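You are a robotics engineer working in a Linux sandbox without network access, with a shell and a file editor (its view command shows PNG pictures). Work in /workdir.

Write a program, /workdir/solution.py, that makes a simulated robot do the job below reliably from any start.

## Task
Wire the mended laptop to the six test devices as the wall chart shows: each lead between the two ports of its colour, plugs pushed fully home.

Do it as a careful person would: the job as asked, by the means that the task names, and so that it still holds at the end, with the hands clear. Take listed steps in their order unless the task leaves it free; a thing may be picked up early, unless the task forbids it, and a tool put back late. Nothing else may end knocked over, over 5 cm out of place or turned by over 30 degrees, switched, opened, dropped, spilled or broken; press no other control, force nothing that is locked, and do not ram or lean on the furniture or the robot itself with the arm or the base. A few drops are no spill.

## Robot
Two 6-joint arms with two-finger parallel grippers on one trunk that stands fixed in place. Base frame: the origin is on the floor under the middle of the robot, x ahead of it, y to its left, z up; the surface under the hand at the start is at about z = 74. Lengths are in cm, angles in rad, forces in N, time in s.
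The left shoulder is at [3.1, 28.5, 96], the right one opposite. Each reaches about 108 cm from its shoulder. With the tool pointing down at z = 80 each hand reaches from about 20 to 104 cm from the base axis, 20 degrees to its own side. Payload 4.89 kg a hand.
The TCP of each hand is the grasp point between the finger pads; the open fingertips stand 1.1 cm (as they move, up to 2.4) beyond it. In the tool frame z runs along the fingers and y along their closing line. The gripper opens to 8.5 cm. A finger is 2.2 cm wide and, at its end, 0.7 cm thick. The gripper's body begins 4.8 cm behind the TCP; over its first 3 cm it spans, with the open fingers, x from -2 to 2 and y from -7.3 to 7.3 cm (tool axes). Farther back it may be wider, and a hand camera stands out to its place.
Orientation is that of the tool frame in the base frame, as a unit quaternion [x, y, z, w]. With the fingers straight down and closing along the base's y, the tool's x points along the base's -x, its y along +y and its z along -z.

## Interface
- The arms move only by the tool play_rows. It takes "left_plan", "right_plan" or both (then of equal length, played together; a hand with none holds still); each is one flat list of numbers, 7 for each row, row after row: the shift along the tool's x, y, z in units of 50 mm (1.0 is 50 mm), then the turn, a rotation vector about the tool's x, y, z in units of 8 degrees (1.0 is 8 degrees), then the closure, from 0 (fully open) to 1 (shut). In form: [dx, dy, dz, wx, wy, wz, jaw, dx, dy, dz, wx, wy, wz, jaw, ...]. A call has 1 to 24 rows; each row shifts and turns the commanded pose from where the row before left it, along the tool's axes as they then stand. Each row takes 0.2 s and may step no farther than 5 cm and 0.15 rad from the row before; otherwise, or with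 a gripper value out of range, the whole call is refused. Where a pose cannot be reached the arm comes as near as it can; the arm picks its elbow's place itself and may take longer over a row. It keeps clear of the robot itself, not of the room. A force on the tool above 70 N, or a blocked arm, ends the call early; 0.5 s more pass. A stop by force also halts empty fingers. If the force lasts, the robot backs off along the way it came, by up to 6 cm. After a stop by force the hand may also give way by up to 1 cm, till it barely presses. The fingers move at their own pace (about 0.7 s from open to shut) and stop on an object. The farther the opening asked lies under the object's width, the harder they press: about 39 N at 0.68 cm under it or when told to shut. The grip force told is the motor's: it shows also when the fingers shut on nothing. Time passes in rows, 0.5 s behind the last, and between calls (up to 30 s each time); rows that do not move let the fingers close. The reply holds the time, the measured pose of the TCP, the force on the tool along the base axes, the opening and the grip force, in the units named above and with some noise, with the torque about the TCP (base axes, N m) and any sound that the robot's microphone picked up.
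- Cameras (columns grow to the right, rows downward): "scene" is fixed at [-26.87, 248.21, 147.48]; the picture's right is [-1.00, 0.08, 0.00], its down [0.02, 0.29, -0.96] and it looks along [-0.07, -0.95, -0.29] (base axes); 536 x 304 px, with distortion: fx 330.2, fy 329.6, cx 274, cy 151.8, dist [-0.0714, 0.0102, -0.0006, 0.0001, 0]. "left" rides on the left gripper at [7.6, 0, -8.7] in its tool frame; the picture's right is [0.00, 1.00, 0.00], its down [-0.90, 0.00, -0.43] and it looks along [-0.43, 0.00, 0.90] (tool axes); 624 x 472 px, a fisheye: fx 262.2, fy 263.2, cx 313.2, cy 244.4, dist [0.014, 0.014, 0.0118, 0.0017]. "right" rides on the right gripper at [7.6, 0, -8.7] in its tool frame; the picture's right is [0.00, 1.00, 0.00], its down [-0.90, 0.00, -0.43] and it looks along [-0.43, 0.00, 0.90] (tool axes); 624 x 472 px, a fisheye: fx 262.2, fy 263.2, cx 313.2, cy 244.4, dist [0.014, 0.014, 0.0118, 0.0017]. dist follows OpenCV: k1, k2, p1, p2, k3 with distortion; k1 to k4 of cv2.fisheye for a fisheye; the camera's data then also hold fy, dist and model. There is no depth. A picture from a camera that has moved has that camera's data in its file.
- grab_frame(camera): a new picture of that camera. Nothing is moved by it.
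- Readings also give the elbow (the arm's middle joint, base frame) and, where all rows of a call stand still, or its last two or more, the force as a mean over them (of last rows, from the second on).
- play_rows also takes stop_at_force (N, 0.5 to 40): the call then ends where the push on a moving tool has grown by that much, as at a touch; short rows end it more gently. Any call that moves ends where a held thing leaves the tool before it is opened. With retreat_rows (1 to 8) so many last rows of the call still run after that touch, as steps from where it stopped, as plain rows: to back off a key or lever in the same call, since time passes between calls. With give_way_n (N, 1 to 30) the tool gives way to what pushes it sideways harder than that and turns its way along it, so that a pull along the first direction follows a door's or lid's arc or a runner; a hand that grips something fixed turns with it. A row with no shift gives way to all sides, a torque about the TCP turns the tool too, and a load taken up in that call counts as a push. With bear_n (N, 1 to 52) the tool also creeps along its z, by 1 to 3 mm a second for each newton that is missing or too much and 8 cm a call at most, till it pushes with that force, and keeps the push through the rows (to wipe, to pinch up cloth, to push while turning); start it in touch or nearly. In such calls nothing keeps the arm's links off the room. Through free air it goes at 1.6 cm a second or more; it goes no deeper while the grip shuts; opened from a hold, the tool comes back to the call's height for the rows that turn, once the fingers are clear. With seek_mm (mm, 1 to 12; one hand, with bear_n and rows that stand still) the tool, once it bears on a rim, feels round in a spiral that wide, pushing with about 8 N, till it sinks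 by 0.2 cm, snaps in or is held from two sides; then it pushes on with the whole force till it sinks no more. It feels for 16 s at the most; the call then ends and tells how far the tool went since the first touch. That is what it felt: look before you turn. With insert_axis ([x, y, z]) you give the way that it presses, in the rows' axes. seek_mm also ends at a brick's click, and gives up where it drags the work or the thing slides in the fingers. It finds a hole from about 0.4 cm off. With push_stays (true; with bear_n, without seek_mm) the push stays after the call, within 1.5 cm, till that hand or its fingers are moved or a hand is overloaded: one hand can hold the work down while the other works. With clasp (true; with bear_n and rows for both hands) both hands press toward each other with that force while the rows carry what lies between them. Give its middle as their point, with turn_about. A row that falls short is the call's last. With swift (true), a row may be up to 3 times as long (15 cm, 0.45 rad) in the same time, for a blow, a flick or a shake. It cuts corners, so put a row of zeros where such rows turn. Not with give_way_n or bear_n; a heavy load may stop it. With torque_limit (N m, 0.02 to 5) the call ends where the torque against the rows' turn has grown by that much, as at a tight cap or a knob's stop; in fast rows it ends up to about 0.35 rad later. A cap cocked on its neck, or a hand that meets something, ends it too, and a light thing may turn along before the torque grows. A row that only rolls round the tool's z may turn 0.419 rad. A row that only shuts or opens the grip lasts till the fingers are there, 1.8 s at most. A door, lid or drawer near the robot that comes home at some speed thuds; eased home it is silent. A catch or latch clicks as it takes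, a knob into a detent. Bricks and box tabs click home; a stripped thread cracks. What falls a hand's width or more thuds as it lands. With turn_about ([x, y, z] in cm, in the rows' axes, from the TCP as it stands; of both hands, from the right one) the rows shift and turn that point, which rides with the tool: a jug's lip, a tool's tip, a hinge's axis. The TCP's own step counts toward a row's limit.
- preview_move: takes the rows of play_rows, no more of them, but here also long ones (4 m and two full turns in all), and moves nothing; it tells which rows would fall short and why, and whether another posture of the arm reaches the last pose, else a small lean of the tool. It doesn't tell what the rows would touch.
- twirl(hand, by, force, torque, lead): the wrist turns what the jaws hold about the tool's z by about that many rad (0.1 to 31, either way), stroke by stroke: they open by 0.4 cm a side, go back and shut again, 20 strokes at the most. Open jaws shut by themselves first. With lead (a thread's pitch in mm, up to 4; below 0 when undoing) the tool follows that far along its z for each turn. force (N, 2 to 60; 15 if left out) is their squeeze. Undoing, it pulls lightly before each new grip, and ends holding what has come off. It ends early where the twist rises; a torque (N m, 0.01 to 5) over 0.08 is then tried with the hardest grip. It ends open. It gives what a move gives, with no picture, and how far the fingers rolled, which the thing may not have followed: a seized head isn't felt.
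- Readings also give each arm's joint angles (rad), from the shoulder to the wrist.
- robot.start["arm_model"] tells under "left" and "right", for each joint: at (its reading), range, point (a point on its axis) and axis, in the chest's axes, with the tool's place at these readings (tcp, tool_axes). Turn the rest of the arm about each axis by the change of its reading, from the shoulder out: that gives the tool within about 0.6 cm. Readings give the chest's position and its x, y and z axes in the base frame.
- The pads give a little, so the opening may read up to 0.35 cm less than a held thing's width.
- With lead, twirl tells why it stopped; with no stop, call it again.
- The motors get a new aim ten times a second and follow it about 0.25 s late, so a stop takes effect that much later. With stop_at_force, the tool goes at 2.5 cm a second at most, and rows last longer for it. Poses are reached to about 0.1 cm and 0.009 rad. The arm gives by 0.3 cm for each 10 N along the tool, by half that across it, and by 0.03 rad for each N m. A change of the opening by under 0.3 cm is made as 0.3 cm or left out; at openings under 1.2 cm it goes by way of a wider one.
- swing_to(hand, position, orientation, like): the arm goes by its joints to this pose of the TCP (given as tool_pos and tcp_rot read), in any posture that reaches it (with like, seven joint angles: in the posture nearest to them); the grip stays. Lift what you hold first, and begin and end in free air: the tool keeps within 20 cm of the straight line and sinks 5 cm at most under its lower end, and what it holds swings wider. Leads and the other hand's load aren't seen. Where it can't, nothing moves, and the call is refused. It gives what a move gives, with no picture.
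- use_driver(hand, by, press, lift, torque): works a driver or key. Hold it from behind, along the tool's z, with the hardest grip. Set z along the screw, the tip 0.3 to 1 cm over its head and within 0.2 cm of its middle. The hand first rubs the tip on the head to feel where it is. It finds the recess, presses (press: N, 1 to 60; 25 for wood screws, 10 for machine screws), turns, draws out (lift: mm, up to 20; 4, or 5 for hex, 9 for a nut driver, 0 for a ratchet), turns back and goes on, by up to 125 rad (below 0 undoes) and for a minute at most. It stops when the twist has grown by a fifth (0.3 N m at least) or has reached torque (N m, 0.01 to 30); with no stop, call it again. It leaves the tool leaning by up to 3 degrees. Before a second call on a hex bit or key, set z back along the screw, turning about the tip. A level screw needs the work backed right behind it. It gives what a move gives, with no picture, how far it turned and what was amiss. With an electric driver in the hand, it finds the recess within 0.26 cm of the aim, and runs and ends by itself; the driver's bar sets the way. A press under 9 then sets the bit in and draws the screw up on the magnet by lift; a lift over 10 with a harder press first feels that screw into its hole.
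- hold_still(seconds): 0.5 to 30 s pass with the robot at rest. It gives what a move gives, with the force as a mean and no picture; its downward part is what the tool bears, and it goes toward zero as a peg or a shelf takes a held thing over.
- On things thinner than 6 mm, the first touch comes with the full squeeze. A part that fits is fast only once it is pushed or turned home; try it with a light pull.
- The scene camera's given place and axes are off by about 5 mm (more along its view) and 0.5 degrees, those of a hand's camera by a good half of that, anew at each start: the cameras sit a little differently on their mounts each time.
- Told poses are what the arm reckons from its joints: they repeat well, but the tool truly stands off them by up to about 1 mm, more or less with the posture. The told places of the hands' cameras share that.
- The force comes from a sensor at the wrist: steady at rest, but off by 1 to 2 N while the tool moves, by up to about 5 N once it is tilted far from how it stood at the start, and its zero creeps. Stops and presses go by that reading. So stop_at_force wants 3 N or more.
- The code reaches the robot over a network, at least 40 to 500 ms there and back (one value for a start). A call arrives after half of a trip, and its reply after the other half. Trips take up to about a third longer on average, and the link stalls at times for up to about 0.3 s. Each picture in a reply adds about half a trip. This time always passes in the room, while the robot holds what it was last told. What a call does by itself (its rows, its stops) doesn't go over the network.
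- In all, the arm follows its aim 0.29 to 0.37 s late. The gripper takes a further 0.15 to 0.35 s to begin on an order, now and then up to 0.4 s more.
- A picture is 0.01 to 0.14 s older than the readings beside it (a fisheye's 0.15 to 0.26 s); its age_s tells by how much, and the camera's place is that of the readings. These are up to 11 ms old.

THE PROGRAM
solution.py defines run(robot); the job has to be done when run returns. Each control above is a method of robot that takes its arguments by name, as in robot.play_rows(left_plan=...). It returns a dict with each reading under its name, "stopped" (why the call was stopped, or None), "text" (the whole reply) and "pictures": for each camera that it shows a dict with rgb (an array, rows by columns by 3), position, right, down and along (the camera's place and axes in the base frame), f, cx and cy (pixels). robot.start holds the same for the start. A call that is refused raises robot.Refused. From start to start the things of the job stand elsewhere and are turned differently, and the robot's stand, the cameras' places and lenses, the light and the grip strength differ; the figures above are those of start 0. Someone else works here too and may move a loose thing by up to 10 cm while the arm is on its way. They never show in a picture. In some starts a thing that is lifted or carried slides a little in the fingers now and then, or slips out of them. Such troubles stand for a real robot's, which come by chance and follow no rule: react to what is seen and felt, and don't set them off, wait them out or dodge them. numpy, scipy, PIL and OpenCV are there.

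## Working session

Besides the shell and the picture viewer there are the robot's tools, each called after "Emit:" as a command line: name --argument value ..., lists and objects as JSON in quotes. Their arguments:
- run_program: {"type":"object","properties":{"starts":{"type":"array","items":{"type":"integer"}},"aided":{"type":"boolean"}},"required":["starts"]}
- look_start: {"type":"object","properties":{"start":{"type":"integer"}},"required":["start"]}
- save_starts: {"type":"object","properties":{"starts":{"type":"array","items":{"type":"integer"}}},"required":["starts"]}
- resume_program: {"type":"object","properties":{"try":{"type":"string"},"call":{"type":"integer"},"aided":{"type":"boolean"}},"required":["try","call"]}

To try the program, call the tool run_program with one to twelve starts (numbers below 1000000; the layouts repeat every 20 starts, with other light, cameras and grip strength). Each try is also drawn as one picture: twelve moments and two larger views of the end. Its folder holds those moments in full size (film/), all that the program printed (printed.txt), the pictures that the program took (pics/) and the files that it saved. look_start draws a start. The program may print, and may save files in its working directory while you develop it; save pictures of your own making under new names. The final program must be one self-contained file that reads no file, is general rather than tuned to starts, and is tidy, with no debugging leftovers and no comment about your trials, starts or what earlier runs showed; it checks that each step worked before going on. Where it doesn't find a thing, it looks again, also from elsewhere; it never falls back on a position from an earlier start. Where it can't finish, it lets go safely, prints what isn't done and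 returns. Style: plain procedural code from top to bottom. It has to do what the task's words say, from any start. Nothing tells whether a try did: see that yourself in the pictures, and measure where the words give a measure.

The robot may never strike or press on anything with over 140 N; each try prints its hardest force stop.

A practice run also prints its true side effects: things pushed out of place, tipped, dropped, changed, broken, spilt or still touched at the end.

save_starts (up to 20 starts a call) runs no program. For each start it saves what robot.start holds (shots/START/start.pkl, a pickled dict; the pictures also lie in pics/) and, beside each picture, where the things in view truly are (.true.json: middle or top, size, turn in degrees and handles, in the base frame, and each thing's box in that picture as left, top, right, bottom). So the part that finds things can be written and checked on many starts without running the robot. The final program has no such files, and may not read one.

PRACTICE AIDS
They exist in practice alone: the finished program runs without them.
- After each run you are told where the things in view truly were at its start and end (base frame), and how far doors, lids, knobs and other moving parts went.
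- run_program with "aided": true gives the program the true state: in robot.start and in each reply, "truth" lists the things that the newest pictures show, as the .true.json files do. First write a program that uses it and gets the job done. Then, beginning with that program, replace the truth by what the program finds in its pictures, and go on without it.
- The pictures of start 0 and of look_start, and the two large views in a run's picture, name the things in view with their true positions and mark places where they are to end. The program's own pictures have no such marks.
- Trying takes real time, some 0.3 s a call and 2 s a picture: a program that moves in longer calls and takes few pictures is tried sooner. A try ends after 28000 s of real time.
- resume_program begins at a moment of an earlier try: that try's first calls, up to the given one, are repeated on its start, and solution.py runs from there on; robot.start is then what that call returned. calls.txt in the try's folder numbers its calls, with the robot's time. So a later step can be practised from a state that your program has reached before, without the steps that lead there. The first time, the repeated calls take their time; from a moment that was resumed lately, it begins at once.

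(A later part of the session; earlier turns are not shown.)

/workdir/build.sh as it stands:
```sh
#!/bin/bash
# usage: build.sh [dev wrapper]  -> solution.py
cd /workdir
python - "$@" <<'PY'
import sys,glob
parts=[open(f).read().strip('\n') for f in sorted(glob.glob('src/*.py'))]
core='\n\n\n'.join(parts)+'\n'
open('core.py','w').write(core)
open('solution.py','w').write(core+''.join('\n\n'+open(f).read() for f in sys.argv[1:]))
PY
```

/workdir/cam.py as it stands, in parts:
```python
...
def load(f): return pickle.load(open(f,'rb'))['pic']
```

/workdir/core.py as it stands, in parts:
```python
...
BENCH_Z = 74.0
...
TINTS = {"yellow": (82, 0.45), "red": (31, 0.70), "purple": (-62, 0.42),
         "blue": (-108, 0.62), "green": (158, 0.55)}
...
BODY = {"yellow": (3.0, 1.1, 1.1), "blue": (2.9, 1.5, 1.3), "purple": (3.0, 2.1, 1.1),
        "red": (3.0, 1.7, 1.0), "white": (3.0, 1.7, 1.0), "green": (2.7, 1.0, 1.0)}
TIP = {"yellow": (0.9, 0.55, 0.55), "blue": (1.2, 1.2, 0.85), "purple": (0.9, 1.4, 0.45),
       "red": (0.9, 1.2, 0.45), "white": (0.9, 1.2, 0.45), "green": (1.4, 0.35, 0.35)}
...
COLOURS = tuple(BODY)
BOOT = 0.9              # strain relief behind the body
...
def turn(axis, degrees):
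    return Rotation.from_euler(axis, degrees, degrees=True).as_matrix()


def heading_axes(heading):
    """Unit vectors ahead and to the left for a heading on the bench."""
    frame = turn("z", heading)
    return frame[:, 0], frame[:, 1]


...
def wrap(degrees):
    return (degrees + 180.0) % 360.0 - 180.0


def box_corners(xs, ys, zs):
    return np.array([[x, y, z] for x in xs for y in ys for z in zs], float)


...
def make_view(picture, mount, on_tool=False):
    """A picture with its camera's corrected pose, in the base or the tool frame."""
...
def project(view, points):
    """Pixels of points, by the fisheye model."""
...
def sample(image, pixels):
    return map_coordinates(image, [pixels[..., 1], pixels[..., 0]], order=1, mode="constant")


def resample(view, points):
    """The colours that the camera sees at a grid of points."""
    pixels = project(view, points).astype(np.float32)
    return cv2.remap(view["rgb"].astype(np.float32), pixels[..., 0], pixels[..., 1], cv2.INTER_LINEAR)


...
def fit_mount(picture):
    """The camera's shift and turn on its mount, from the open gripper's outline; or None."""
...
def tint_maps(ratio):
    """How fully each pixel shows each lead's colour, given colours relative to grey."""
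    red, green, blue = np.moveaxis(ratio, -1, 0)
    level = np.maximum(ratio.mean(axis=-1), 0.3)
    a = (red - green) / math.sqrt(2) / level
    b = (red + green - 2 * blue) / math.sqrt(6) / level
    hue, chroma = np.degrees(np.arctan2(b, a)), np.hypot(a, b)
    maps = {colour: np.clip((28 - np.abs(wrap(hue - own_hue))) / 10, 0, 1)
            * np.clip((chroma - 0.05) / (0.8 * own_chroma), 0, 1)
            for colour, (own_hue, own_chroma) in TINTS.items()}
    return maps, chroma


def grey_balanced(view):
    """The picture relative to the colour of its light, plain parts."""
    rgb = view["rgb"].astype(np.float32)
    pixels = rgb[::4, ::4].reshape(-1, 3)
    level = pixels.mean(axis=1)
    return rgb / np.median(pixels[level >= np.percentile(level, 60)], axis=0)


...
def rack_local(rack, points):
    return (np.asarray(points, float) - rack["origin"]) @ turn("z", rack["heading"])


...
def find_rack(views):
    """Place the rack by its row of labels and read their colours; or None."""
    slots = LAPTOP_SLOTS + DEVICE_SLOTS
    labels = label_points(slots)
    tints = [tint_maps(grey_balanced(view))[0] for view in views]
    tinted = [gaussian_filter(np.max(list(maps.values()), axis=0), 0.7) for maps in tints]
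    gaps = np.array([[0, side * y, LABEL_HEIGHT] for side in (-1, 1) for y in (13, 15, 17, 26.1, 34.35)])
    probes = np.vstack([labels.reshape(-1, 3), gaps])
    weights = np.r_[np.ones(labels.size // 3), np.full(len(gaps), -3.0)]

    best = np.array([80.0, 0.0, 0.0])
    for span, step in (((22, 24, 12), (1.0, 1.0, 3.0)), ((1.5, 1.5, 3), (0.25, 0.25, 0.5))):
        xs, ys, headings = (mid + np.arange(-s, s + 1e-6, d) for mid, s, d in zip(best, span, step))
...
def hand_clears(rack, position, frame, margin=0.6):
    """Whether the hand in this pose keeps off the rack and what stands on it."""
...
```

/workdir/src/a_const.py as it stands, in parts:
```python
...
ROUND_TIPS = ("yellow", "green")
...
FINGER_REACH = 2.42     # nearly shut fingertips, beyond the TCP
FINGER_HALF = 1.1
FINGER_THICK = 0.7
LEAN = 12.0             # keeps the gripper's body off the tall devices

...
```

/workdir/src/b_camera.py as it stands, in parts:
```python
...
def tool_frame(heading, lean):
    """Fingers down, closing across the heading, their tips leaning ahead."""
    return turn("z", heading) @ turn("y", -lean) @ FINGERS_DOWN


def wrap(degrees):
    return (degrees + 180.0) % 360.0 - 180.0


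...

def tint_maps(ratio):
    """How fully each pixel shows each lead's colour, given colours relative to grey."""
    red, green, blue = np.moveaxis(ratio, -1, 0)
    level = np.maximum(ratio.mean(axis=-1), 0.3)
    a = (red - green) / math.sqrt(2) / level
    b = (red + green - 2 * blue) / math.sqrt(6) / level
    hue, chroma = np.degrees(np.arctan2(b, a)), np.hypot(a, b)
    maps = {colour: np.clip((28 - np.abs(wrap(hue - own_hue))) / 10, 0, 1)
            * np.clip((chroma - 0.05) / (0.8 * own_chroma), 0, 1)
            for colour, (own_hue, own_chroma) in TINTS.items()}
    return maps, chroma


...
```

```bash
cd /workdir && cat > src/d_plugs.py <<'EOF'
# ----------------------------------------------------------------- the leads

def disc(radius):
    size = 2 * round(radius / GRAIN) + 1
    return cv2.getStructuringElement(cv2.MORPH_ELLIPSE, (size, size))


def scan_bench(view, rack, reach):
    """Maps of the bench round the camera's foot: how fully each cell shows each lead."""
    steps = np.arange(-reach, reach + 1e-6, GRAIN)
    corner = view["at"][:2] - reach
    xs, ys = np.meshgrid(view["at"][0] + steps, view["at"][1] + steps, indexing="ij")
    points = np.stack([xs, ys, np.full_like(xs, BENCH_Z + 0.45)], axis=-1)
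    pixels = project(view, points)
    seen = ((rack_local(rack, points)[..., 0] < -0.8) & (pixels[..., 1] > 2) & (pixels[..., 1] < FINGER_ROW)
            & (np.linalg.norm(pixels - view["centre"], axis=-1) < 295))
    rgb = resample(view, points)
    rgb[~seen] = np.median(rgb[seen], axis=0)

    coarse = cv2.resize(rgb, None, fx=0.25, fy=0.25, interpolation=cv2.INTER_AREA).astype(np.uint8)
    plain = cv2.resize(cv2.medianBlur(coarse, 25), rgb.shape[1::-1]).astype(np.float32)
    ratio = cv2.GaussianBlur(rgb / np.maximum(plain, 1), (0, 0), 0.7)
    maps, chroma = tint_maps(ratio)
    tinted = np.max(list(maps.values()), axis=0)

    # White stands out from the shade that surrounds it, even on an overexposed bench.
    light = ratio.mean(axis=2)
    beside_tint = cv2.dilate((tinted > 0.3).astype(np.uint8), disc(0.3)) > 0
    shade = cv2.morphologyEx(np.where(beside_tint, 0.9, light), cv2.MORPH_OPEN, disc(1.3))
    maps["white"] = np.clip((light - shade - 0.03) / 0.2, 0, 1) * ~beside_tint
    return {"corner": corner, "seen": seen, "light": light, "maps": {c: (m * seen).astype(np.float32) for c, m in maps.items()}}
EOF
cat >> src/a_const.py <<'EOF'

FINGER_ROW = 258        # the gripper never shows above this row of its camera's picture
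GRAIN = 0.125           # cell of the bench maps
EOF
./build.sh; cat > /tmp/t1.py <<'EOF'
import pickle,numpy as np,sys,time
sys.path.insert(0,'/workdir')
from core import *
def top(s,h,k):
    L=pickle.load(open(f'/workdir/runs/007_start{s}/log.pkl','rb'))
    ms=[fit_mount(p) for p in L['first']]
    rack=find_rack([make_view(p,m) for p,m in zip(L['first'],ms)])
    return make_view(L['top',h,k],ms[['right','left'].index(h)]),rack,L['truth',h,k]
rows=[]
for s,h,k in [(14,'left',0),(1,'right',1),(12,'left',0)]:
    v,rack,tr=top(s,h,k)
    t=time.time(); sc=scan_bench(v,rack,24); print(time.time()-t)
    a=np.clip((sc['light']-0.6)/0.8,0,1)*255
    col={'yellow':(0,220,255),'red':(0,0,255),'purple':(200,0,160),'blue':(255,80,0),'green':(0,200,0),'white':(255,255,255)}
    im=sum(sc['maps'][c][...,None]*np.array(col[c]) for c in col)
    rows.append(np.hstack([np.dstack([a]*3),im])[:290])
cv2.imwrite('/workdir/v/m.png',cv2.resize(np.clip(np.vstack(rows),0,255).astype(np.uint8),None,fx=1.4,fy=1.4))
EOF
python /tmp/t1.py
```

```text
0.053325653076171875
0.0421292781829834
0.0426783561706543
```

View /workdir/v/m.png

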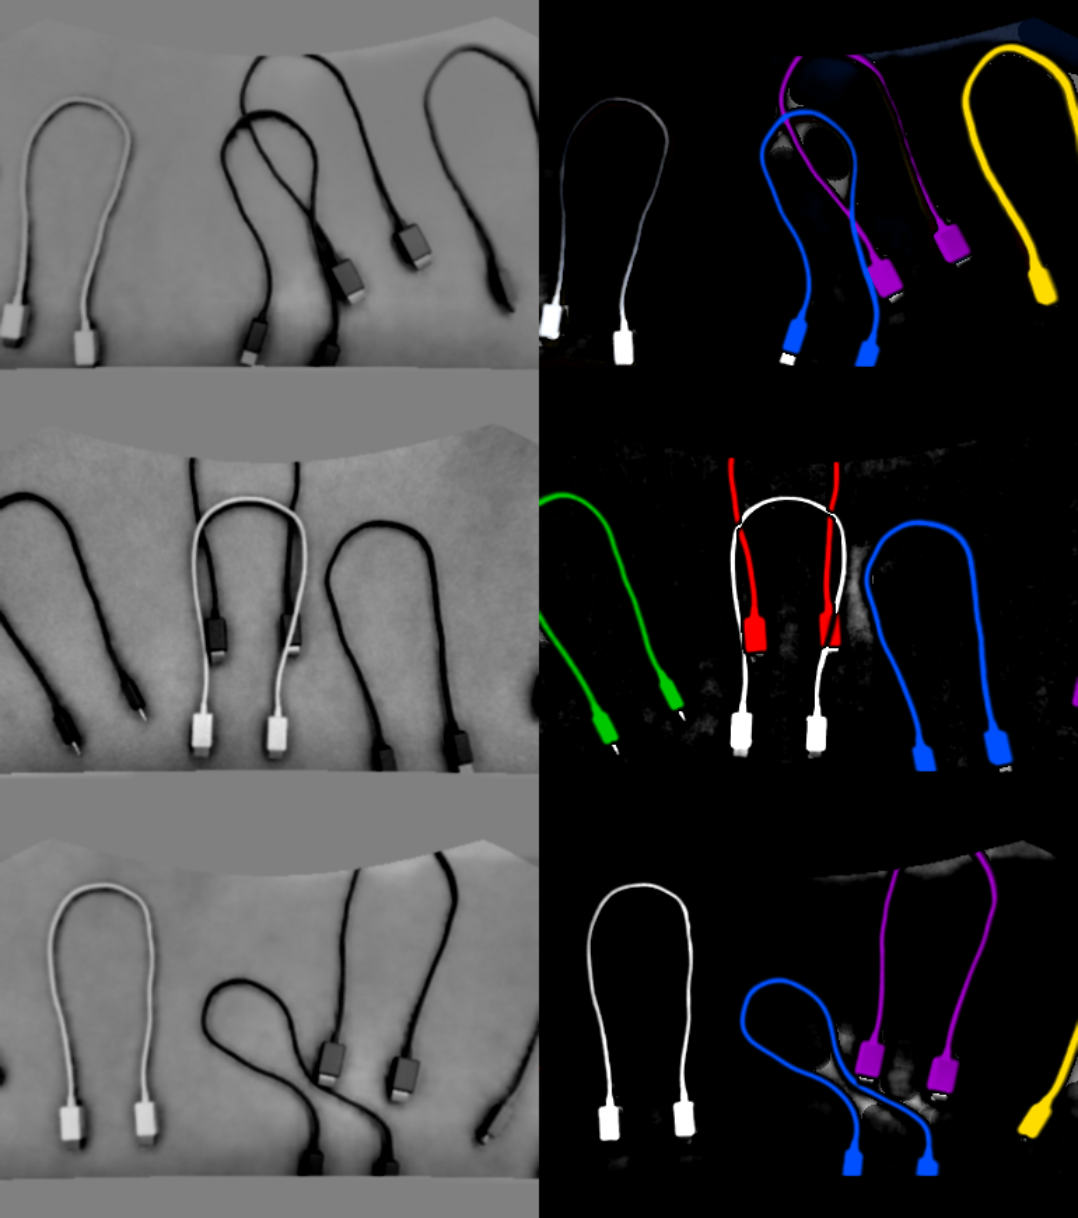

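```bash
cd /workdir && cat > /tmp/wc.py <<'EOF'
import pickle,numpy as np,sys,json
sys.path.insert(0,'/workdir')
from core import *
out=[]
for s in range(60):
    st=pickle.load(open(f'/workdir/shots/{s}/start.pkl','rb'))
    for h in ('left','right'):
        p=st['pictures'][h]; v=make_view(p,np.zeros(7))
        tr=json.load(open(f'/workdir/shots/{s}/pics/000_{h}.true.json'))['things']
        for t in tr:
            if t['name']=='white plug':
                c=np.array(t['centre']); a,l=heading_axes(t['yaw']+90)
                if np.hypot(*(c-v['at'])[:2])>25: continue
                px=project(v,c+[0,0,.5])
                if px[1]>255: continue
                g=v['rgb'].astype(float).mean(2)
                w=max(sample(g,project(v,(c+[0,0,.5]+dy*l)[None]))[0] for dy in (-.4,0,.4))
                ring=[sample(g,project(v,(c*[1,1,0]+[0,0,74]+r*np.array([math.cos(q),math.sin(q),0]))[None]))[0] for q in np.arange(0,6.28,.3) for r in (4,5)]
                out.append((np.median(ring),w))
out=np.array(sorted(out))
for b in np.array_split(out,10): print(b[:,0].min().round(),b[:,0].max().round(),np.percentile(b[:,1]/b[:,0],[10,50,90]).round(2))
EOF
python /tmp/wc.py
```

```text
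153.0 167.0 [1.32 1.36 1.39]
168.0 172.0 [1.34 1.36 1.4 ]
175.0 182.0 [1.31 1.33 1.37]
183.0 187.0 [1.29 1.33 1.36]
187.0 191.0 [1.3  1.31 1.32]
191.0 196.0 [1.26 1.29 1.3 ]
197.0 198.0 [1.27 1.28 1.29]
198.0 201.0 [1.24 1.25 1.28]
204.0 209.0 [1.22 1.23 1.25]
211.0 230.0 [1.12 1.16 1.18]
```

```bash
cd /workdir && cat > src/d_plugs.py <<'EOF'
# ----------------------------------------------------------------- the leads

def disc(radius):
    size = 2 * round(radius / GRAIN) + 1
    return cv2.getStructuringElement(cv2.MORPH_ELLIPSE, (size, size))


def scan_bench(view, rack, reach=30.0):
    """Maps of the bench round the camera's foot: how fully each cell shows each lead."""
    corner = view["at"][:2] - reach
    xs, ys = np.meshgrid(*(start + np.arange(0, 2 * reach, GRAIN) for start in corner))
    points = np.stack([xs, ys, np.full_like(xs, BENCH_Z + 0.5)], axis=-1)
    pixels = project(view, points)
    seen = ((rack_local(rack, points)[..., 0] < -0.8) & (pixels[..., 1] > 2) & (pixels[..., 1] < FINGER_ROW)
            & (np.linalg.norm(pixels - view["centre"], axis=-1) < 295))
    rgb = resample(view, points)
    rgb[~seen] = np.median(rgb[seen], axis=0)

    coarse = cv2.resize(rgb, None, fx=0.25, fy=0.25, interpolation=cv2.INTER_AREA).astype(np.uint8)
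    plain = np.maximum(cv2.resize(cv2.medianBlur(coarse, 25), rgb.shape[1::-1]), 1).astype(np.float32)
    ratio = cv2.GaussianBlur(rgb / plain, (0, 0), 0.7)
    maps = tint_maps(ratio)

    # White stands out from the shade that surrounds it, even on an overexposed bench.
    light = ratio.mean(axis=2)
    tinted = cv2.dilate((np.max(list(maps.values()), axis=0) > 0.4).astype(np.uint8), disc(GRAIN)) > 0
    shade = cv2.morphologyEx(np.where(tinted, 1.0, light), cv2.MORPH_OPEN, disc(1.3))
    contrast = 0.12 + np.minimum(255 / plain.mean(axis=2) - 1, 0.3)
    maps["white"] = np.clip(2 * (light - shade) / contrast - 0.5, 0, 1) * ~tinted
    return {"corner": corner, "foot": view["at"][:2], "seen": seen.astype(np.float32),
            "maps": {colour: (cells * seen).astype(np.float32) for colour, cells in maps.items()}}


def read_map(scan, cells, places):
    return sample(cells, (np.asarray(places)[..., :2] - scan["corner"]) / GRAIN)


def lay_out(local, place, heading):
    """Bench points of (ahead, left) offsets from one or more places with headings."""
    angle = np.radians(np.asarray(heading, float))[..., None]
    ahead, left = np.asarray(local, float).T
    offsets = np.stack([ahead * np.cos(angle) - left * np.sin(angle),
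                        ahead * np.sin(angle) + left * np.cos(angle)], axis=-1)
    return np.asarray(place)[..., None, :2] + offsets


def patch(aheads, lefts):
    return np.array([[ahead, left] for ahead in aheads for left in lefts], float)


def plug_pattern(colour):
    """Offsets from a plug's middle, weighted by whether its colour belongs there."""
    length, width, _ = BODY[colour]
    end, side = length / 2, width / 2
    tip_lefts = (-side - 0.1, side + 0.1) if colour == "white" else (-0.3, 0, 0.3)
    parts = ((patch(np.linspace(0.15 - end, end - 0.15, 9), np.linspace(0.15 - side, side - 0.15, 4)), 0.8),
             (patch(-end - np.array([0.3, 0.7, 1.1, 1.5]), [0]), 0.2),
             (patch(np.linspace(-end, end, 7), [-side - 0.3, side + 0.3]), -0.5),
             (patch(-end - np.array([0.35, 0.8]), [-0.75, 0.75]), -0.2),
             (patch(end + np.array([0.3, 0.6]), tip_lefts), -0.2),
             (patch(end + TIP[colour][0] + np.array([0.5, 1.0]), [-0.2, 0.2]), -0.2))
    return (np.vstack([points for points, _ in parts]),
            np.concatenate([np.full(len(points), weight / len(points)) for points, weight in parts]))


def find_plugs(scan, colour):
    """The lead's plugs that lie in the scan, best first."""
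    cells = cv2.GaussianBlur(scan["maps"][colour], (0, 0), 0.8)
    pattern, weights = plug_pattern(colour)
    thick = cv2.blur(cells, (7, 7))[::2, ::2]
    rows, columns = np.nonzero(thick > max(0.5, np.sort(thick, axis=None)[-1500]))
    places = scan["corner"] + 2 * GRAIN * np.c_[columns, rows]
    headings = np.arange(-180.0, 180.0, 15.0)
    scores = read_map(scan, cells, lay_out(pattern, places[:, None], headings[None])) @ weights

    plugs = []
    while len(plugs) < 2 and scores.size and scores.max() > 0.4:
        i, j = np.unravel_index(scores.argmax(), scores.shape)
        best = np.r_[places[i], headings[j]]
        for step in (0.12, 0.06, 0.03):
            trials = best + box_corners(*[np.arange(-2, 3)] * 3) * [step, step, 35 * step]
            fits = read_map(scan, cells, lay_out(pattern, trials[:, :2], trials[:, 2])) @ weights
            best = trials[fits.argmax()]
        ahead, left = turn("z", best[2])[:2, :2].T @ (places - best[:2]).T
        scores[(np.abs(ahead) < 3.0) & (np.abs(left) < BODY[colour][1] / 2 + 0.3)] = 0
        if fits.max() > 0.5 and read_map(scan, scan["seen"], lay_out(pattern, best[:2], best[2])).mean() > 0.9:
            plugs.append({"colour": colour, "place": best[:2], "heading": wrap(best[2]), "fit": fits.max()})
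    return plugs
EOF
python - <<'EOF'
import re
s=open('/workdir/src/b_camera.py').read()
s=s.replace('''    maps = {colour: np.clip((28 - np.abs(wrap(hue - own_hue))) / 10, 0, 1)
            * np.clip((chroma - 0.05) / (0.8 * own_chroma), 0, 1)
            for colour, (own_hue, own_chroma) in TINTS.items()}
    return maps, chroma
''','''    return {colour: np.clip((28 - np.abs(wrap(hue - own_hue))) / 10, 0, 1)
            * np.clip((chroma - 0.05) / (0.8 * own_chroma), 0, 1)
            for colour, (own_hue, own_chroma) in TINTS.items()}
''')
open('/workdir/src/b_camera.py','w').write(s)
s=open('/workdir/src/c_rig.py').read()
s=s.replace("tint_maps(grey_balanced(view))[0]","tint_maps(grey_balanced(view))")
open('/workdir/src/c_rig.py','w').write(s)
EOF
./build.sh; cat > dev/t_plugs.py <<'EOF'
import pickle,numpy as np,sys,time,json,os
sys.path.insert(0,'/workdir')
from core import *
def cases():
    f='/workdir/v/cases.pkl'
    if os.path.exists(f): return pickle.load(open(f,'rb'))
    C=[]
    for s in (1,2,5,12,14,16):
        L=pickle.load(open(f'/workdir/runs/007_start{s}/log.pkl','rb'))
        ms=[fit_mount(p) for p in L['first']]
        rack=find_rack([make_view(p,m) for p,m in zip(L['first'],ms)])
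        tr=[t for k in L if k[0]=='truth' for t in (L[k]['things'] if isinstance(L[k],dict) else L[k])]
        for h in ('right','left'):
            for k in (0,1): C.append((f'top{s}{h}{k}',make_view(L['top',h,k],ms[['right','left'].index(h)]),rack,tr))
    for s in range(60):
        st=pickle.load(open(f'/workdir/shots/{s}/start.pkl','rb'))
        tr=[t for h in ('left','right','scene') for t in json.load(open(f'/workdir/shots/{s}/pics/000_{h}.true.json'))['things']]
        vs=[]
        for h in ('right','left'):
            p=st['pictures'][h]; m=fit_mount(p)
            if m is None: print('no mount',s,h); m=np.zeros(7)
            vs.append(make_view(p,m))
        rack=find_rack(vs)
        if rack is None: print('no rack',s); continue
        for h,v in zip(('right','left'),vs): C.append((f'shot{s}{h}',v,rack,tr))
    pickle.dump(C,open(f,'wb')); return C
def true_plugs(tr,c):
    out=[]
    for t in tr:
        if t['name']==c+' plug':
            h=t['yaw']+90; a,_=heading_axes(h)
            p=(np.array(t['centre'])+a*(BOOT-TIP[c][0])/2)[:2]
            if all(np.linalg.norm(p-q[0])>.5 for q in out): out.append((p,h))
    return out
if __name__=='__main__':
    R={c:[] for c in COLOURS}; t0=time.time(); C=cases()
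    for name,v,rack,tr in C:
        sc=scan_bench(v,rack)
        for c in COLOURS:
            P=find_plugs(sc,c); T=true_plugs(tr,c)
            for p,h in T:
                d=np.linalg.norm(p-sc['foot'])
                if read_map(sc,sc['seen'],lay_out(plug_pattern(c)[0],p,h)).mean()<.97 or d>26: continue
                m=[q for q in P if np.linalg.norm(q['place']-p)<1.2]
                if not m: print('miss',name,c,p.round(1),round(d)); continue
                e=turn('z',h)[:2,:2].T@(m[0]['place']-p); dh=wrap(m[0]['heading']-h)
                R[c].append((d,*e,dh,m[0]['fit']))
                if abs(dh)>12: print('heading',name,c,p.round(1),round(dh),round(d))
            for q in P:
                if all(np.linalg.norm(q['place']-p)>1.2 for p,h in T) and (c!='green' or len(T)==2): print('false',name,c,q['place'].round(1),round(q['fit'],2),round(np.linalg.norm(q['place']-sc['foot'])))
    print((time.time()-t0)/len(C))
    for c in R:
        r=np.array(R[c])
        for lo,hi in ((0,12),(12,30)):
            q=r[(r[:,0]>=lo)&(r[:,0]<hi)]
            if len(q): print(c,hi,len(q),'mean',q[:,1:].mean(0).round(2),'sd',q[:,1:].std(0).round(2),'minfit',q[:,4].min().round(2))
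EOF
python dev/t_plugs.py
```

```text
no rack 0
no rack 3
no rack 4
no rack 5
no rack 7
no rack 8
no rack 9
no rack 10
no rack 12
no rack 13
no rack 15
no rack 16
no rack 18
no mount 19 right
no rack 20
no rack 21
no rack 23
no rack 24
no rack 25
no rack 26
no rack 27
no rack 28
no rack 29
no rack 30
no rack 31
no rack 32
no rack 33
no rack 34
no rack 35
no rack 36
no rack 37
no rack 38
no rack 39
no rack 40
no rack 41
no rack 42
no rack 43
no rack 45
no rack 49
no rack 50
no rack 51
no rack 52
no rack 53
no rack 55
no rack 56
no rack 59
false top2left0 yellow [66. 18.] 0.63 22
false top2left1 yellow [51.8 26.2] 0.61 16
false top5right1 blue [67.9  3.7] 0.55 26
miss top5left0 yellow [66.3 20.5] 25
false top5left0 yellow [54.3 15.3] 0.67 25
false top12left1 yellow [53.7 45.8] 0.58 17
false top14right1 blue [67.4 16.8] 0.56 25
false top14right1 green [ 66.4 -33.9] 0.51 26
false top14left0 yellow [48.  33.1] 0.7 28
false top14left1 blue [52.1  8.6] 0.5 28
false top16left0 yellow [47.8 31.7] 0.64 29
false top16left0 yellow [63.8 29.3] 0.61 24
false top16left1 yellow [63.7 35.8] 0.59 9
false top16left1 yellow [47.9 31.8] 0.57 13
false shot19left yellow [53.8 35.5] 0.57 13
false shot19left yellow [54.2 26.2] 0.59 6
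false shot22left yellow [60.1 18. ] 0.54 16
false shot22left yellow [63.6 18.3] 0.55 19
false shot54left yellow [62.6 37. ] 0.59 18
0.6231319771872627
yellow 12 16 mean [ 0.07 -0.01 -0.17  0.89] sd [0.07 0.04 0.99 0.04] minfit 0.84
yellow 30 21 mean [ 0.09 -0.02 -0.73  0.83] sd [0.11 0.1  2.08 0.06] minfit 0.7
blue 12 2 mean [ 0.04  0.02 -0.25  0.88] sd [0.   0.06 1.05 0.  ] minfit 0.88
blue 30 15 mean [ 0.06  0.01 -0.68  0.81] sd [0.13 0.15 0.97 0.03] minfit 0.73
purple 12 16 mean [ 0.    0.01 -0.03  0.88] sd [0.09 0.08 0.62 0.04] minfit 0.78
purple 30 40 mean [ 0.06  0.01 -0.52  0.83] sd [0.12 0.15 1.68 0.06] minfit 0.56
red 12 13 mean [-0.03 -0.03  0.08  0.88] sd [0.1  0.08 1.   0.06] minfit 0.68
red 30 38 mean [ 0.07  0.01 -0.    0.84] sd [0.1  0.11 1.79 0.07] minfit 0.55
white 12 14 mean [0.04 0.01 0.24 0.88] sd [0.07 0.13 1.37 0.04] minfit 0.77
white 30 35 mean [0.14 0.17 1.48 0.81] sd [0.12 0.23 2.56 0.06] minfit 0.64
green 12 5 mean [ 0.05 -0.02 -0.02  0.84] sd [0.08 0.05 0.58 0.04] minfit 0.78
green 30 7 mean [-0.05 -0.01  0.48  0.85] sd [0.03 0.07 0.89 0.05] minfit 0.76
```

```bash
cd /workdir && python - <<'EOF'
s=open('dev/t_plugs.py').read()
s=s.replace("if rack is None: print('no rack',s); continue","if rack is None: rack={'origin':np.array([max(73.2,max(t['centre'][0] for t in tr if 'plug' in t['name'])+4),0,74.]),'heading':0.}")
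open('dev/t_plugs.py','w').write(s)
EOF
rm v/cases.pkl; cat > /tmp/ch.py <<'EOF'
import sys; sys.path.insert(0,'/workdir/dev')
from t_plugs import *
R={c:[] for c in TINTS}
for name,v,rack,tr in cases():
    for c in TINTS:
        for p,h in true_plugs(tr,c):
            if np.linalg.norm(p-v['at'][:2])>14: continue
            pts=lay_out(patch([0,-3.2],np.arange(-3,3.01,.1)),p,h).reshape(2,-1,2)
            pts=np.dstack([pts,np.full(pts.shape[:2],74.6)])
            if project(v,pts)[...,1].max()>258: continue
            rgb=resample(v,pts); ratio=rgb/np.median(rgb.reshape(-1,3),axis=0)
            r,g,b=np.moveaxis(ratio,-1,0); lev=np.maximum(ratio.mean(-1),.3)
            a=(r-g)/2**.5/lev; bb=(r+g-2*b)/6**.5/lev; ch=np.hypot(a,bb)
            R[c].append((ch[0,30],np.degrees(np.arctan2(bb,a))[0,30],ch[1,24:37].max(),(ch[0,15:46]>ch[0,30]/2).sum()*.1,(ch[1,20:41]>ch[0,30]/2).sum()*.1))
for c in R: print(c,len(R[c])); print(np.percentile(R[c],[2,15,50,85,98],axis=0).T.round(2))
EOF
python /tmp/ch.py
```

```text
no mount 19 right
yellow 62
[[ 0.36  0.43  0.51  0.62  0.74]
 [78.42 80.89 84.29 92.34 97.53]
 [ 0.31  0.34  0.4   0.51  0.67]
 [ 1.1   1.2   1.3   1.4   1.6 ]
 [ 0.3   0.4   0.5   0.5   0.68]]
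red 52
[[ 0.11  0.69  0.78  0.86  0.91]
 [28.84 31.48 31.9  32.38 32.71]
 [ 0.35  0.45  0.63  0.83  0.89]
 [ 1.5   1.6   1.7   1.8   2.2 ]
 [ 0.    0.2   0.3   0.4   1.  ]]
purple 41
[[  0.33   0.35   0.4    0.42   0.44]
 [-62.2  -61.8  -60.92 -58.5  -54.03]
 [  0.24   0.26   0.36   0.42   0.44]
 [  2.     2.1    2.2    2.3    2.46]
 [  0.2    0.3    0.4    0.4    0.6 ]]
blue 11
[[   0.52    0.59    0.63    0.67    0.69]
 [-109.43 -109.18 -108.2  -107.86 -106.83]
 [   0.59    0.6     0.64    0.68    0.72]
 [   1.5     1.5     1.6     1.7     1.86]
 [   0.3     0.3     0.3     0.4     0.48]]
green 8
[[  0.38   0.39   0.45   0.53   0.57]
 [164.05 164.45 165.63 166.78 168.36]
 [  0.51   0.52   0.54   0.56   0.58]
 [  1.     1.01   1.1    1.2    1.29]
 [  0.4    0.4    0.45   0.5    0.5 ]]
```

```bash
cd /workdir && python - <<'EOF'
s=open('src/b_camera.py').read()
s=s.replace('def tint_maps(ratio):','def tint_maps(ratio, most=1.0):').replace("(0.8 * own_chroma), 0, 1)","(0.8 * own_chroma), 0, most)")
open('src/b_camera.py','w').write(s)
s=open('src/d_plugs.py').read()
s=s.replace("    maps = tint_maps(ratio)\n","""    maps = {colour: np.minimum(cells / np.percentile(np.r_[cells[cells > 0.6], 1.0], 70), 1)
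            for colour, cells in tint_maps(ratio, most=3.0).items()}
""")
open('src/d_plugs.py','w').write(s)
EOF
./build.sh; python dev/t_plugs.py
```

```text
miss top1left0 red [ 56.4 -10.6] 16
false top2left1 yellow [54.  27.6] 0.51 15
false top5right1 blue [67.9  3.7] 0.51 26
false top12left1 yellow [53.7 45.8] 0.53 17
false top14right1 blue [67.4 16.8] 0.53 25
false top14right1 green [ 66.4 -33.9] 0.51 26
false top16left0 yellow [47.9 31.7] 0.59 29
false top16left0 yellow [63.8 29.3] 0.57 24
false top16left1 yellow [63.8 35.8] 0.55 9
false shot0right white [48.3  5.5] 0.69 28
false shot5left yellow [54.5 15.7] 0.57 9
false shot12left white [64.8 13.8] 0.52 17
false shot15left yellow [52.8 21.8] 0.55 8
false shot15left yellow [54.  30.5] 0.54 14
false shot19left yellow [53.8 35.5] 0.54 13
false shot19left yellow [54.2 26.2] 0.54 6
false shot22left yellow [53.4 19.5] 0.57 9
false shot22left yellow [53.6 27.7] 0.55 12
false shot25left yellow [54.5 15.7] 0.55 8
false shot26left yellow [55.1 32.9] 0.57 6
false shot26left yellow [52.4 39.1] 0.53 8
false shot29right white [23.8 -0.7] 0.66 28
false shot31left yellow [49.5 24.5] 0.55 6
false shot33left yellow [46.4 34.1] 0.52 1
false shot37left white [57.7 15.9] 0.59 13
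false shot43left white [49.5  8.7] 0.53 18
false shot45right white [ 24.2 -24.3] 0.57 23
false shot45right white [ 27.7 -24. ] 0.54 20
false shot45left yellow [54.5 15.7] 0.56 8
false shot50left yellow [54.9 45.7] 0.58 24
false shot50left yellow [50.  38.9] 0.57 15
false shot50left white [22.2 37.2] 0.58 23
false shot54left yellow [62.6 37. ] 0.6 18
false shot55left yellow [52.5 22. ] 0.58 9
false shot55left yellow [49.7 25. ] 0.53 11
false shot56left yellow [51.  35.1] 0.56 16
false shot56left yellow [51.3 26.3] 0.57 9
0.12921317087279427
yellow 12 48 mean [ 0.08 -0.01 -0.18  0.89] sd [0.1  0.09 0.94 0.02] minfit 0.8
yellow 30 63 mean [0.13 0.04 0.01 0.85] sd [0.11 0.1  1.34 0.04] minfit 0.69
blue 12 2 mean [ 0.04  0.02 -0.25  0.87] sd [0.   0.06 1.05 0.  ] minfit 0.87
blue 30 48 mean [ 0.05 -0.01 -0.6   0.77] sd [0.11 0.13 1.   0.04] minfit 0.7
purple 12 25 mean [0.02 0.   0.08 0.84] sd [0.09 0.08 0.63 0.05] minfit 0.75
purple 30 99 mean [ 0.08 -0.01 -0.64  0.78] sd [0.1  0.1  1.15 0.05] minfit 0.56
red 12 27 mean [-0.03 -0.01  0.05  0.8 ] sd [0.13 0.08 1.08 0.08] minfit 0.57
red 30 78 mean [0.08 0.   0.09 0.79] sd [0.11 0.1  1.3  0.06] minfit 0.54
white 12 18 mean [0.05 0.04 0.27 0.86] sd [0.07 0.13 1.33 0.06] minfit 0.68
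white 30 69 mean [0.13 0.19 1.83 0.78] sd [0.13 0.19 2.09 0.07] minfit 0.57
green 12 5 mean [ 0.06 -0.02 -0.02  0.86] sd [0.09 0.05 0.58 0.02] minfit 0.83
green 30 7 mean [-0.05 -0.01  0.48  0.85] sd [0.02 0.07 0.89 0.05] minfit 0.76
```

```bash
cd /workdir && python - <<'EOF'
s=open('src/d_plugs.py').read()
s=s.replace("np.linspace(0.15 - side, side - 0.15, 4)), 0.8)","np.array([-1, -0.7, 0.7, 1]) * (side - 0.15)), 0.8)")
s=s.replace("np.array([0.5, 1.0]), [-0.2, 0.2]), -0.2)","np.array([0.4, 0.9]), [-0.6, -0.2, 0.2, 0.6]), -0.3)")
s=s.replace("if fits.max() > 0.5 and","if fits.max() > 0.47 and")
open('src/d_plugs.py','w').write(s)
EOF
./build.sh; python dev/t_plugs.py
```

```text
false top12left1 yellow [53.4 45.5] 0.48 17
false top14right1 blue [66.  15.6] 0.47 23
false top16left0 yellow [48.1 32.4] 0.51 29
false top16left0 yellow [63.8 29.4] 0.49 24
false top16left1 yellow [63.8 35.6] 0.48 8
false shot0right white [48.2  5.5] 0.69 28
false shot2left yellow [66.4 18. ] 0.47 14
false shot15left yellow [53.9 30.5] 0.48 14
false shot15left yellow [52.  22.3] 0.49 7
false shot19left yellow [54.5 35.8] 0.48 13
false shot22left yellow [52.6 20.1] 0.49 8
false shot22left yellow [53.7 27.8] 0.47 12
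false shot25left yellow [49.9  7.1] 0.47 8
false shot25left yellow [51.  13.5] 0.49 5
false shot26left yellow [54.6 33.2] 0.49 6
false shot26left yellow [56.1 41.6] 0.48 12
false shot29right white [23.8 -0.8] 0.58 28
false shot31left yellow [47.3 26.4] 0.48 6
false shot31left yellow [50.5 33.5] 0.47 14
false shot37left white [58.1 15.9] 0.58 13
false shot43left white [50.   8.7] 0.49 19
false shot45right white [ 24.3 -24.4] 0.54 23
false shot45right white [ 27.8 -24. ] 0.51 20
false shot45left yellow [53.9  5.6] 0.48 9
false shot50left yellow [55.5 45.6] 0.5 24
false shot50left yellow [49.8 39.3] 0.5 15
false shot50left white [22.2 38.4] 0.5 24
false shot54left yellow [62.6 36.9] 0.54 18
false shot55left yellow [52.1 22.2] 0.5 9
false shot55left yellow [54.  30.6] 0.48 17
false shot56left yellow [52.4 35.7] 0.5 17
false shot56left yellow [50.8 26.4] 0.5 8
0.1313065936168035
yellow 12 47 mean [ 0.08 -0.01 -0.14  0.88] sd [0.09 0.09 0.91 0.02] minfit 0.79
yellow 30 62 mean [0.12 0.04 0.03 0.84] sd [0.11 0.1  1.35 0.04] minfit 0.68
blue 12 2 mean [0.07 0.02 0.27 0.86] sd [0.03 0.06 1.58 0.  ] minfit 0.86
blue 30 45 mean [ 0.06 -0.   -0.64  0.76] sd [0.11 0.13 1.01 0.04] minfit 0.66
purple 12 25 mean [0.05 0.   0.08 0.83] sd [0.08 0.07 0.7  0.05] minfit 0.72
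purple 30 95 mean [ 0.1  -0.   -0.58  0.77] sd [0.1  0.1  1.12 0.06] minfit 0.59
red 12 27 mean [ 0.01 -0.01 -0.03  0.79] sd [0.13 0.09 0.95 0.08] minfit 0.61
red 30 78 mean [0.1  0.   0.05 0.77] sd [0.11 0.1  1.39 0.07] minfit 0.47
white 12 18 mean [0.07 0.04 0.21 0.85] sd [0.08 0.13 1.26 0.07] minfit 0.66
white 30 69 mean [0.17 0.19 1.74 0.76] sd [0.14 0.19 1.97 0.07] minfit 0.52
green 12 5 mean [ 0.04 -0.02  0.19  0.86] sd [0.08 0.05 0.95 0.02] minfit 0.83
green 30 7 mean [-0.04 -0.01  0.48  0.85] sd [0.03 0.08 1.09 0.05] minfit 0.76
```

```bash
cd /workdir && python - <<'EOF'
s=open('src/d_plugs.py').read()
s=s.replace("""        if fits.max() > 0.47 and read_map(scan, scan["seen"], lay_out(pattern, best[:2], best[2])).mean() > 0.9:
""","""        in_view = read_map(scan, scan["seen"], lay_out(pattern, best[:2], best[2])).mean() > 0.9
        if in_view and fits.max() > (0.6 if colour in ROUND_TIPS else 0.5):
""")
s+='''

def trace_cable(scan, plug, length=16.0, step=0.5):
    """Rows of x, y and heading along the cable, from the plug's boot on, as far as it shows."""
    cells = cv2.GaussianBlur(scan["maps"][plug["colour"]], (0, 0), 1.0)
    boot = lay_out([[-BODY[plug["colour"]][0] / 2 - BOOT, 0]], plug["place"], plug["heading"])[0]
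    paths, totals = np.array([[[*boot, plug["heading"] + 180, 1.0]]]), np.zeros(1)
    bends = np.array([-20, -12, -6, 0, 6, 12, 20])
    for _ in range(int(length / step)):
        headings = (paths[:, -1, 2, None] + bends).ravel()
        paths = np.repeat(paths, len(bends), axis=0)
        places = lay_out([[step, 0]], paths[:, -1, :2], headings)[:, 0]
        support = read_map(scan, cells, places)
        totals = (totals[:, None] - (bends / 45) ** 2).ravel() + support
        keep = np.argsort(-totals)[:80]
        paths = np.concatenate([paths, np.c_[places, headings, support][:, None]], axis=1)[keep]
        totals = totals[keep]
    return paths[0, :np.cumsum(paths[0, :, 3] - 0.25).argmax() + 1, :3]


def clutter(scan, local, place, heading):
    """The area (cm2) that leads take up, or that is out of sight, in a patch of cells."""
    points = lay_out(local, place, heading)
    taken = np.max([read_map(scan, cells, points) for cells in scan["maps"].values()], axis=0)
    return np.sum((taken > 0.5) | (read_map(scan, scan["seen"], points) < 0.5), axis=-1) * GRAIN ** 2


def finger_room(width):
    """The cells that the fingers come down on and sweep as they shut on a thing so wide."""
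    lefts = np.arange(width / 2 + 0.35, width / 2 + PLAY + FINGER_THICK + 0.25, GRAIN)
    return patch(np.arange(-FINGER_HALF - 0.2, FINGER_HALF + 0.21, GRAIN), np.r_[-lefts, lefts])


def grip_place(plug):
    return lay_out([[BODY[plug["colour"]][0] / 2 - GRIP_BACK, 0]], plug["place"], plug["heading"])[0]


def is_free(scan, rack, plug):
    """Whether the fingers can come down beside the plug, and no other lead crosses it."""
    colour, place, heading = plug["colour"], grip_place(plug), plug["heading"]
    length, width, _ = BODY[colour]
    body = lay_out(patch(np.arange(-length / 2 - BOOT, length / 2 - 0.2, GRAIN),
                         np.arange(0.15 - width / 2, width / 2 - 0.1, GRAIN)), plug["place"], heading)
    foreign = np.max([read_map(scan, cells, body) for other, cells in scan["maps"].items() if other != colour], axis=0)
    return (np.sum(foreign > 0.5) * GRAIN ** 2 < 0.15 and clutter(scan, finger_room(width), place, heading) < 0.1
            and hand_clears(rack, *pose_on_bench(place, heading)))


def choose_port(scan, rack, plug, plugs):
    """The open port for this end of the lead that leaves the cable uncrossed."""
    ports = [port for port in rack["ports"] if port["colour"] == plug["colour"] and not port["filled"]]
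    ports.sort(key=lambda port: port["slot"])
    twins = [other for other in plugs if other["colour"] == plug["colour"] and other is not plug]
    if len(ports) == 1 or not twins:
        return min(ports, key=lambda port: np.linalg.norm(port["place"][:2] - plug["place"]))
    own, other = trace_cable(scan, plug), trace_cable(scan, twins[0])
    last = min(len(own), len(other)) - 1
    twin_is_left = (other[last, :2] - own[last, :2]) @ heading_axes(plug["heading"])[1][:2] > 0
    return ports[0] if twin_is_left else ports[1]
'''
open('src/d_plugs.py','w').write(s)
s=open('src/b_camera.py').read()
s=s.replace('''def wrap(degrees):''','''def pose_on_bench(place, heading, height=0.0):
    """The tool's pose with the fingertips' lowest edge this high over a place on the bench."""
    frame = tool_frame(heading, LEAN)
    tips = [*place, BENCH_Z + height + FINGER_HALF * math.sin(math.radians(LEAN))]
    return tips - FINGER_REACH * frame[:, 2], frame


def wrap(degrees):''')
open('src/b_camera.py','w').write(s)
s=open('src/a_const.py').read()
s=s.replace('''LEAN = 12.0 ''','''PLAY = 0.45             # between each finger and a thing about to be gripped
GRIP_BACK = 1.75        # from the front of a plug's body to the middle of the pads
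LEAN = 12.0 ''')
open('src/a_const.py','w').write(s)
EOF
./build.sh; cat > dev/draw.py <<'EOF'
PAINT={'yellow':(0,220,255),'red':(0,0,255),'purple':(200,0,160),'blue':(255,80,0),'green':(0,200,0),'white':(255,255,255)}
def draw_scan(sc,rack,plugs,k=2):
    im=np.clip(sum(sc['maps'][c][...,None]*np.array(PAINT[c]) for c in PAINT)+40*sc['seen'][...,None],0,255).astype(np.uint8)
    im=cv2.resize(im,None,fx=k,fy=k)
    px=lambda p:np.int32(np.round((np.asarray(p)[...,:2]-sc['corner'])/GRAIN*k+(k-1)/2))
    for p in plugs:
        L,w,_=BODY[p['colour']]; ok=is_free(sc,rack,p); col=(0,255,0) if ok else (0,128,255)
        for sgn in (-1,1):
            a,b=sgn*(w/2+.35),sgn*(w/2+PLAY+FINGER_THICK+.2)
            cv2.polylines(im,[px(lay_out([[-1.3,a],[1.3,a],[1.3,b],[-1.3,b]],grip_place(p),p['heading']))],True,col,1)
        cv2.polylines(im,[px(trace_cable(sc,p))],False,(255,255,0),1)
    return np.ascontiguousarray(np.rot90(im[::-1],1))
EOF
cat > /tmp/t2.py <<'EOF'
import sys; sys.path.insert(0,'/workdir/dev')
from t_plugs import *
exec(open('/workdir/dev/draw.py').read())
ims=[]
for name,v,rack,tr in cases():
    if name in ('top1right1','top1left0','top14left0','top12left0','top2right1','top16left0'):
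        rack['ports']=rack.get('ports',[])
        sc=scan_bench(v,rack); P=[p for c in COLOURS for p in find_plugs(sc,c)]
        ims.append(draw_scan(sc,rack,P)[320:780,130:830])
cv2.imwrite('/workdir/v/m.png',np.vstack([np.hstack(ims[i:i+2]) for i in (0,2,4)]))
EOF
python /tmp/t2.py
```

```text
(no output)
```

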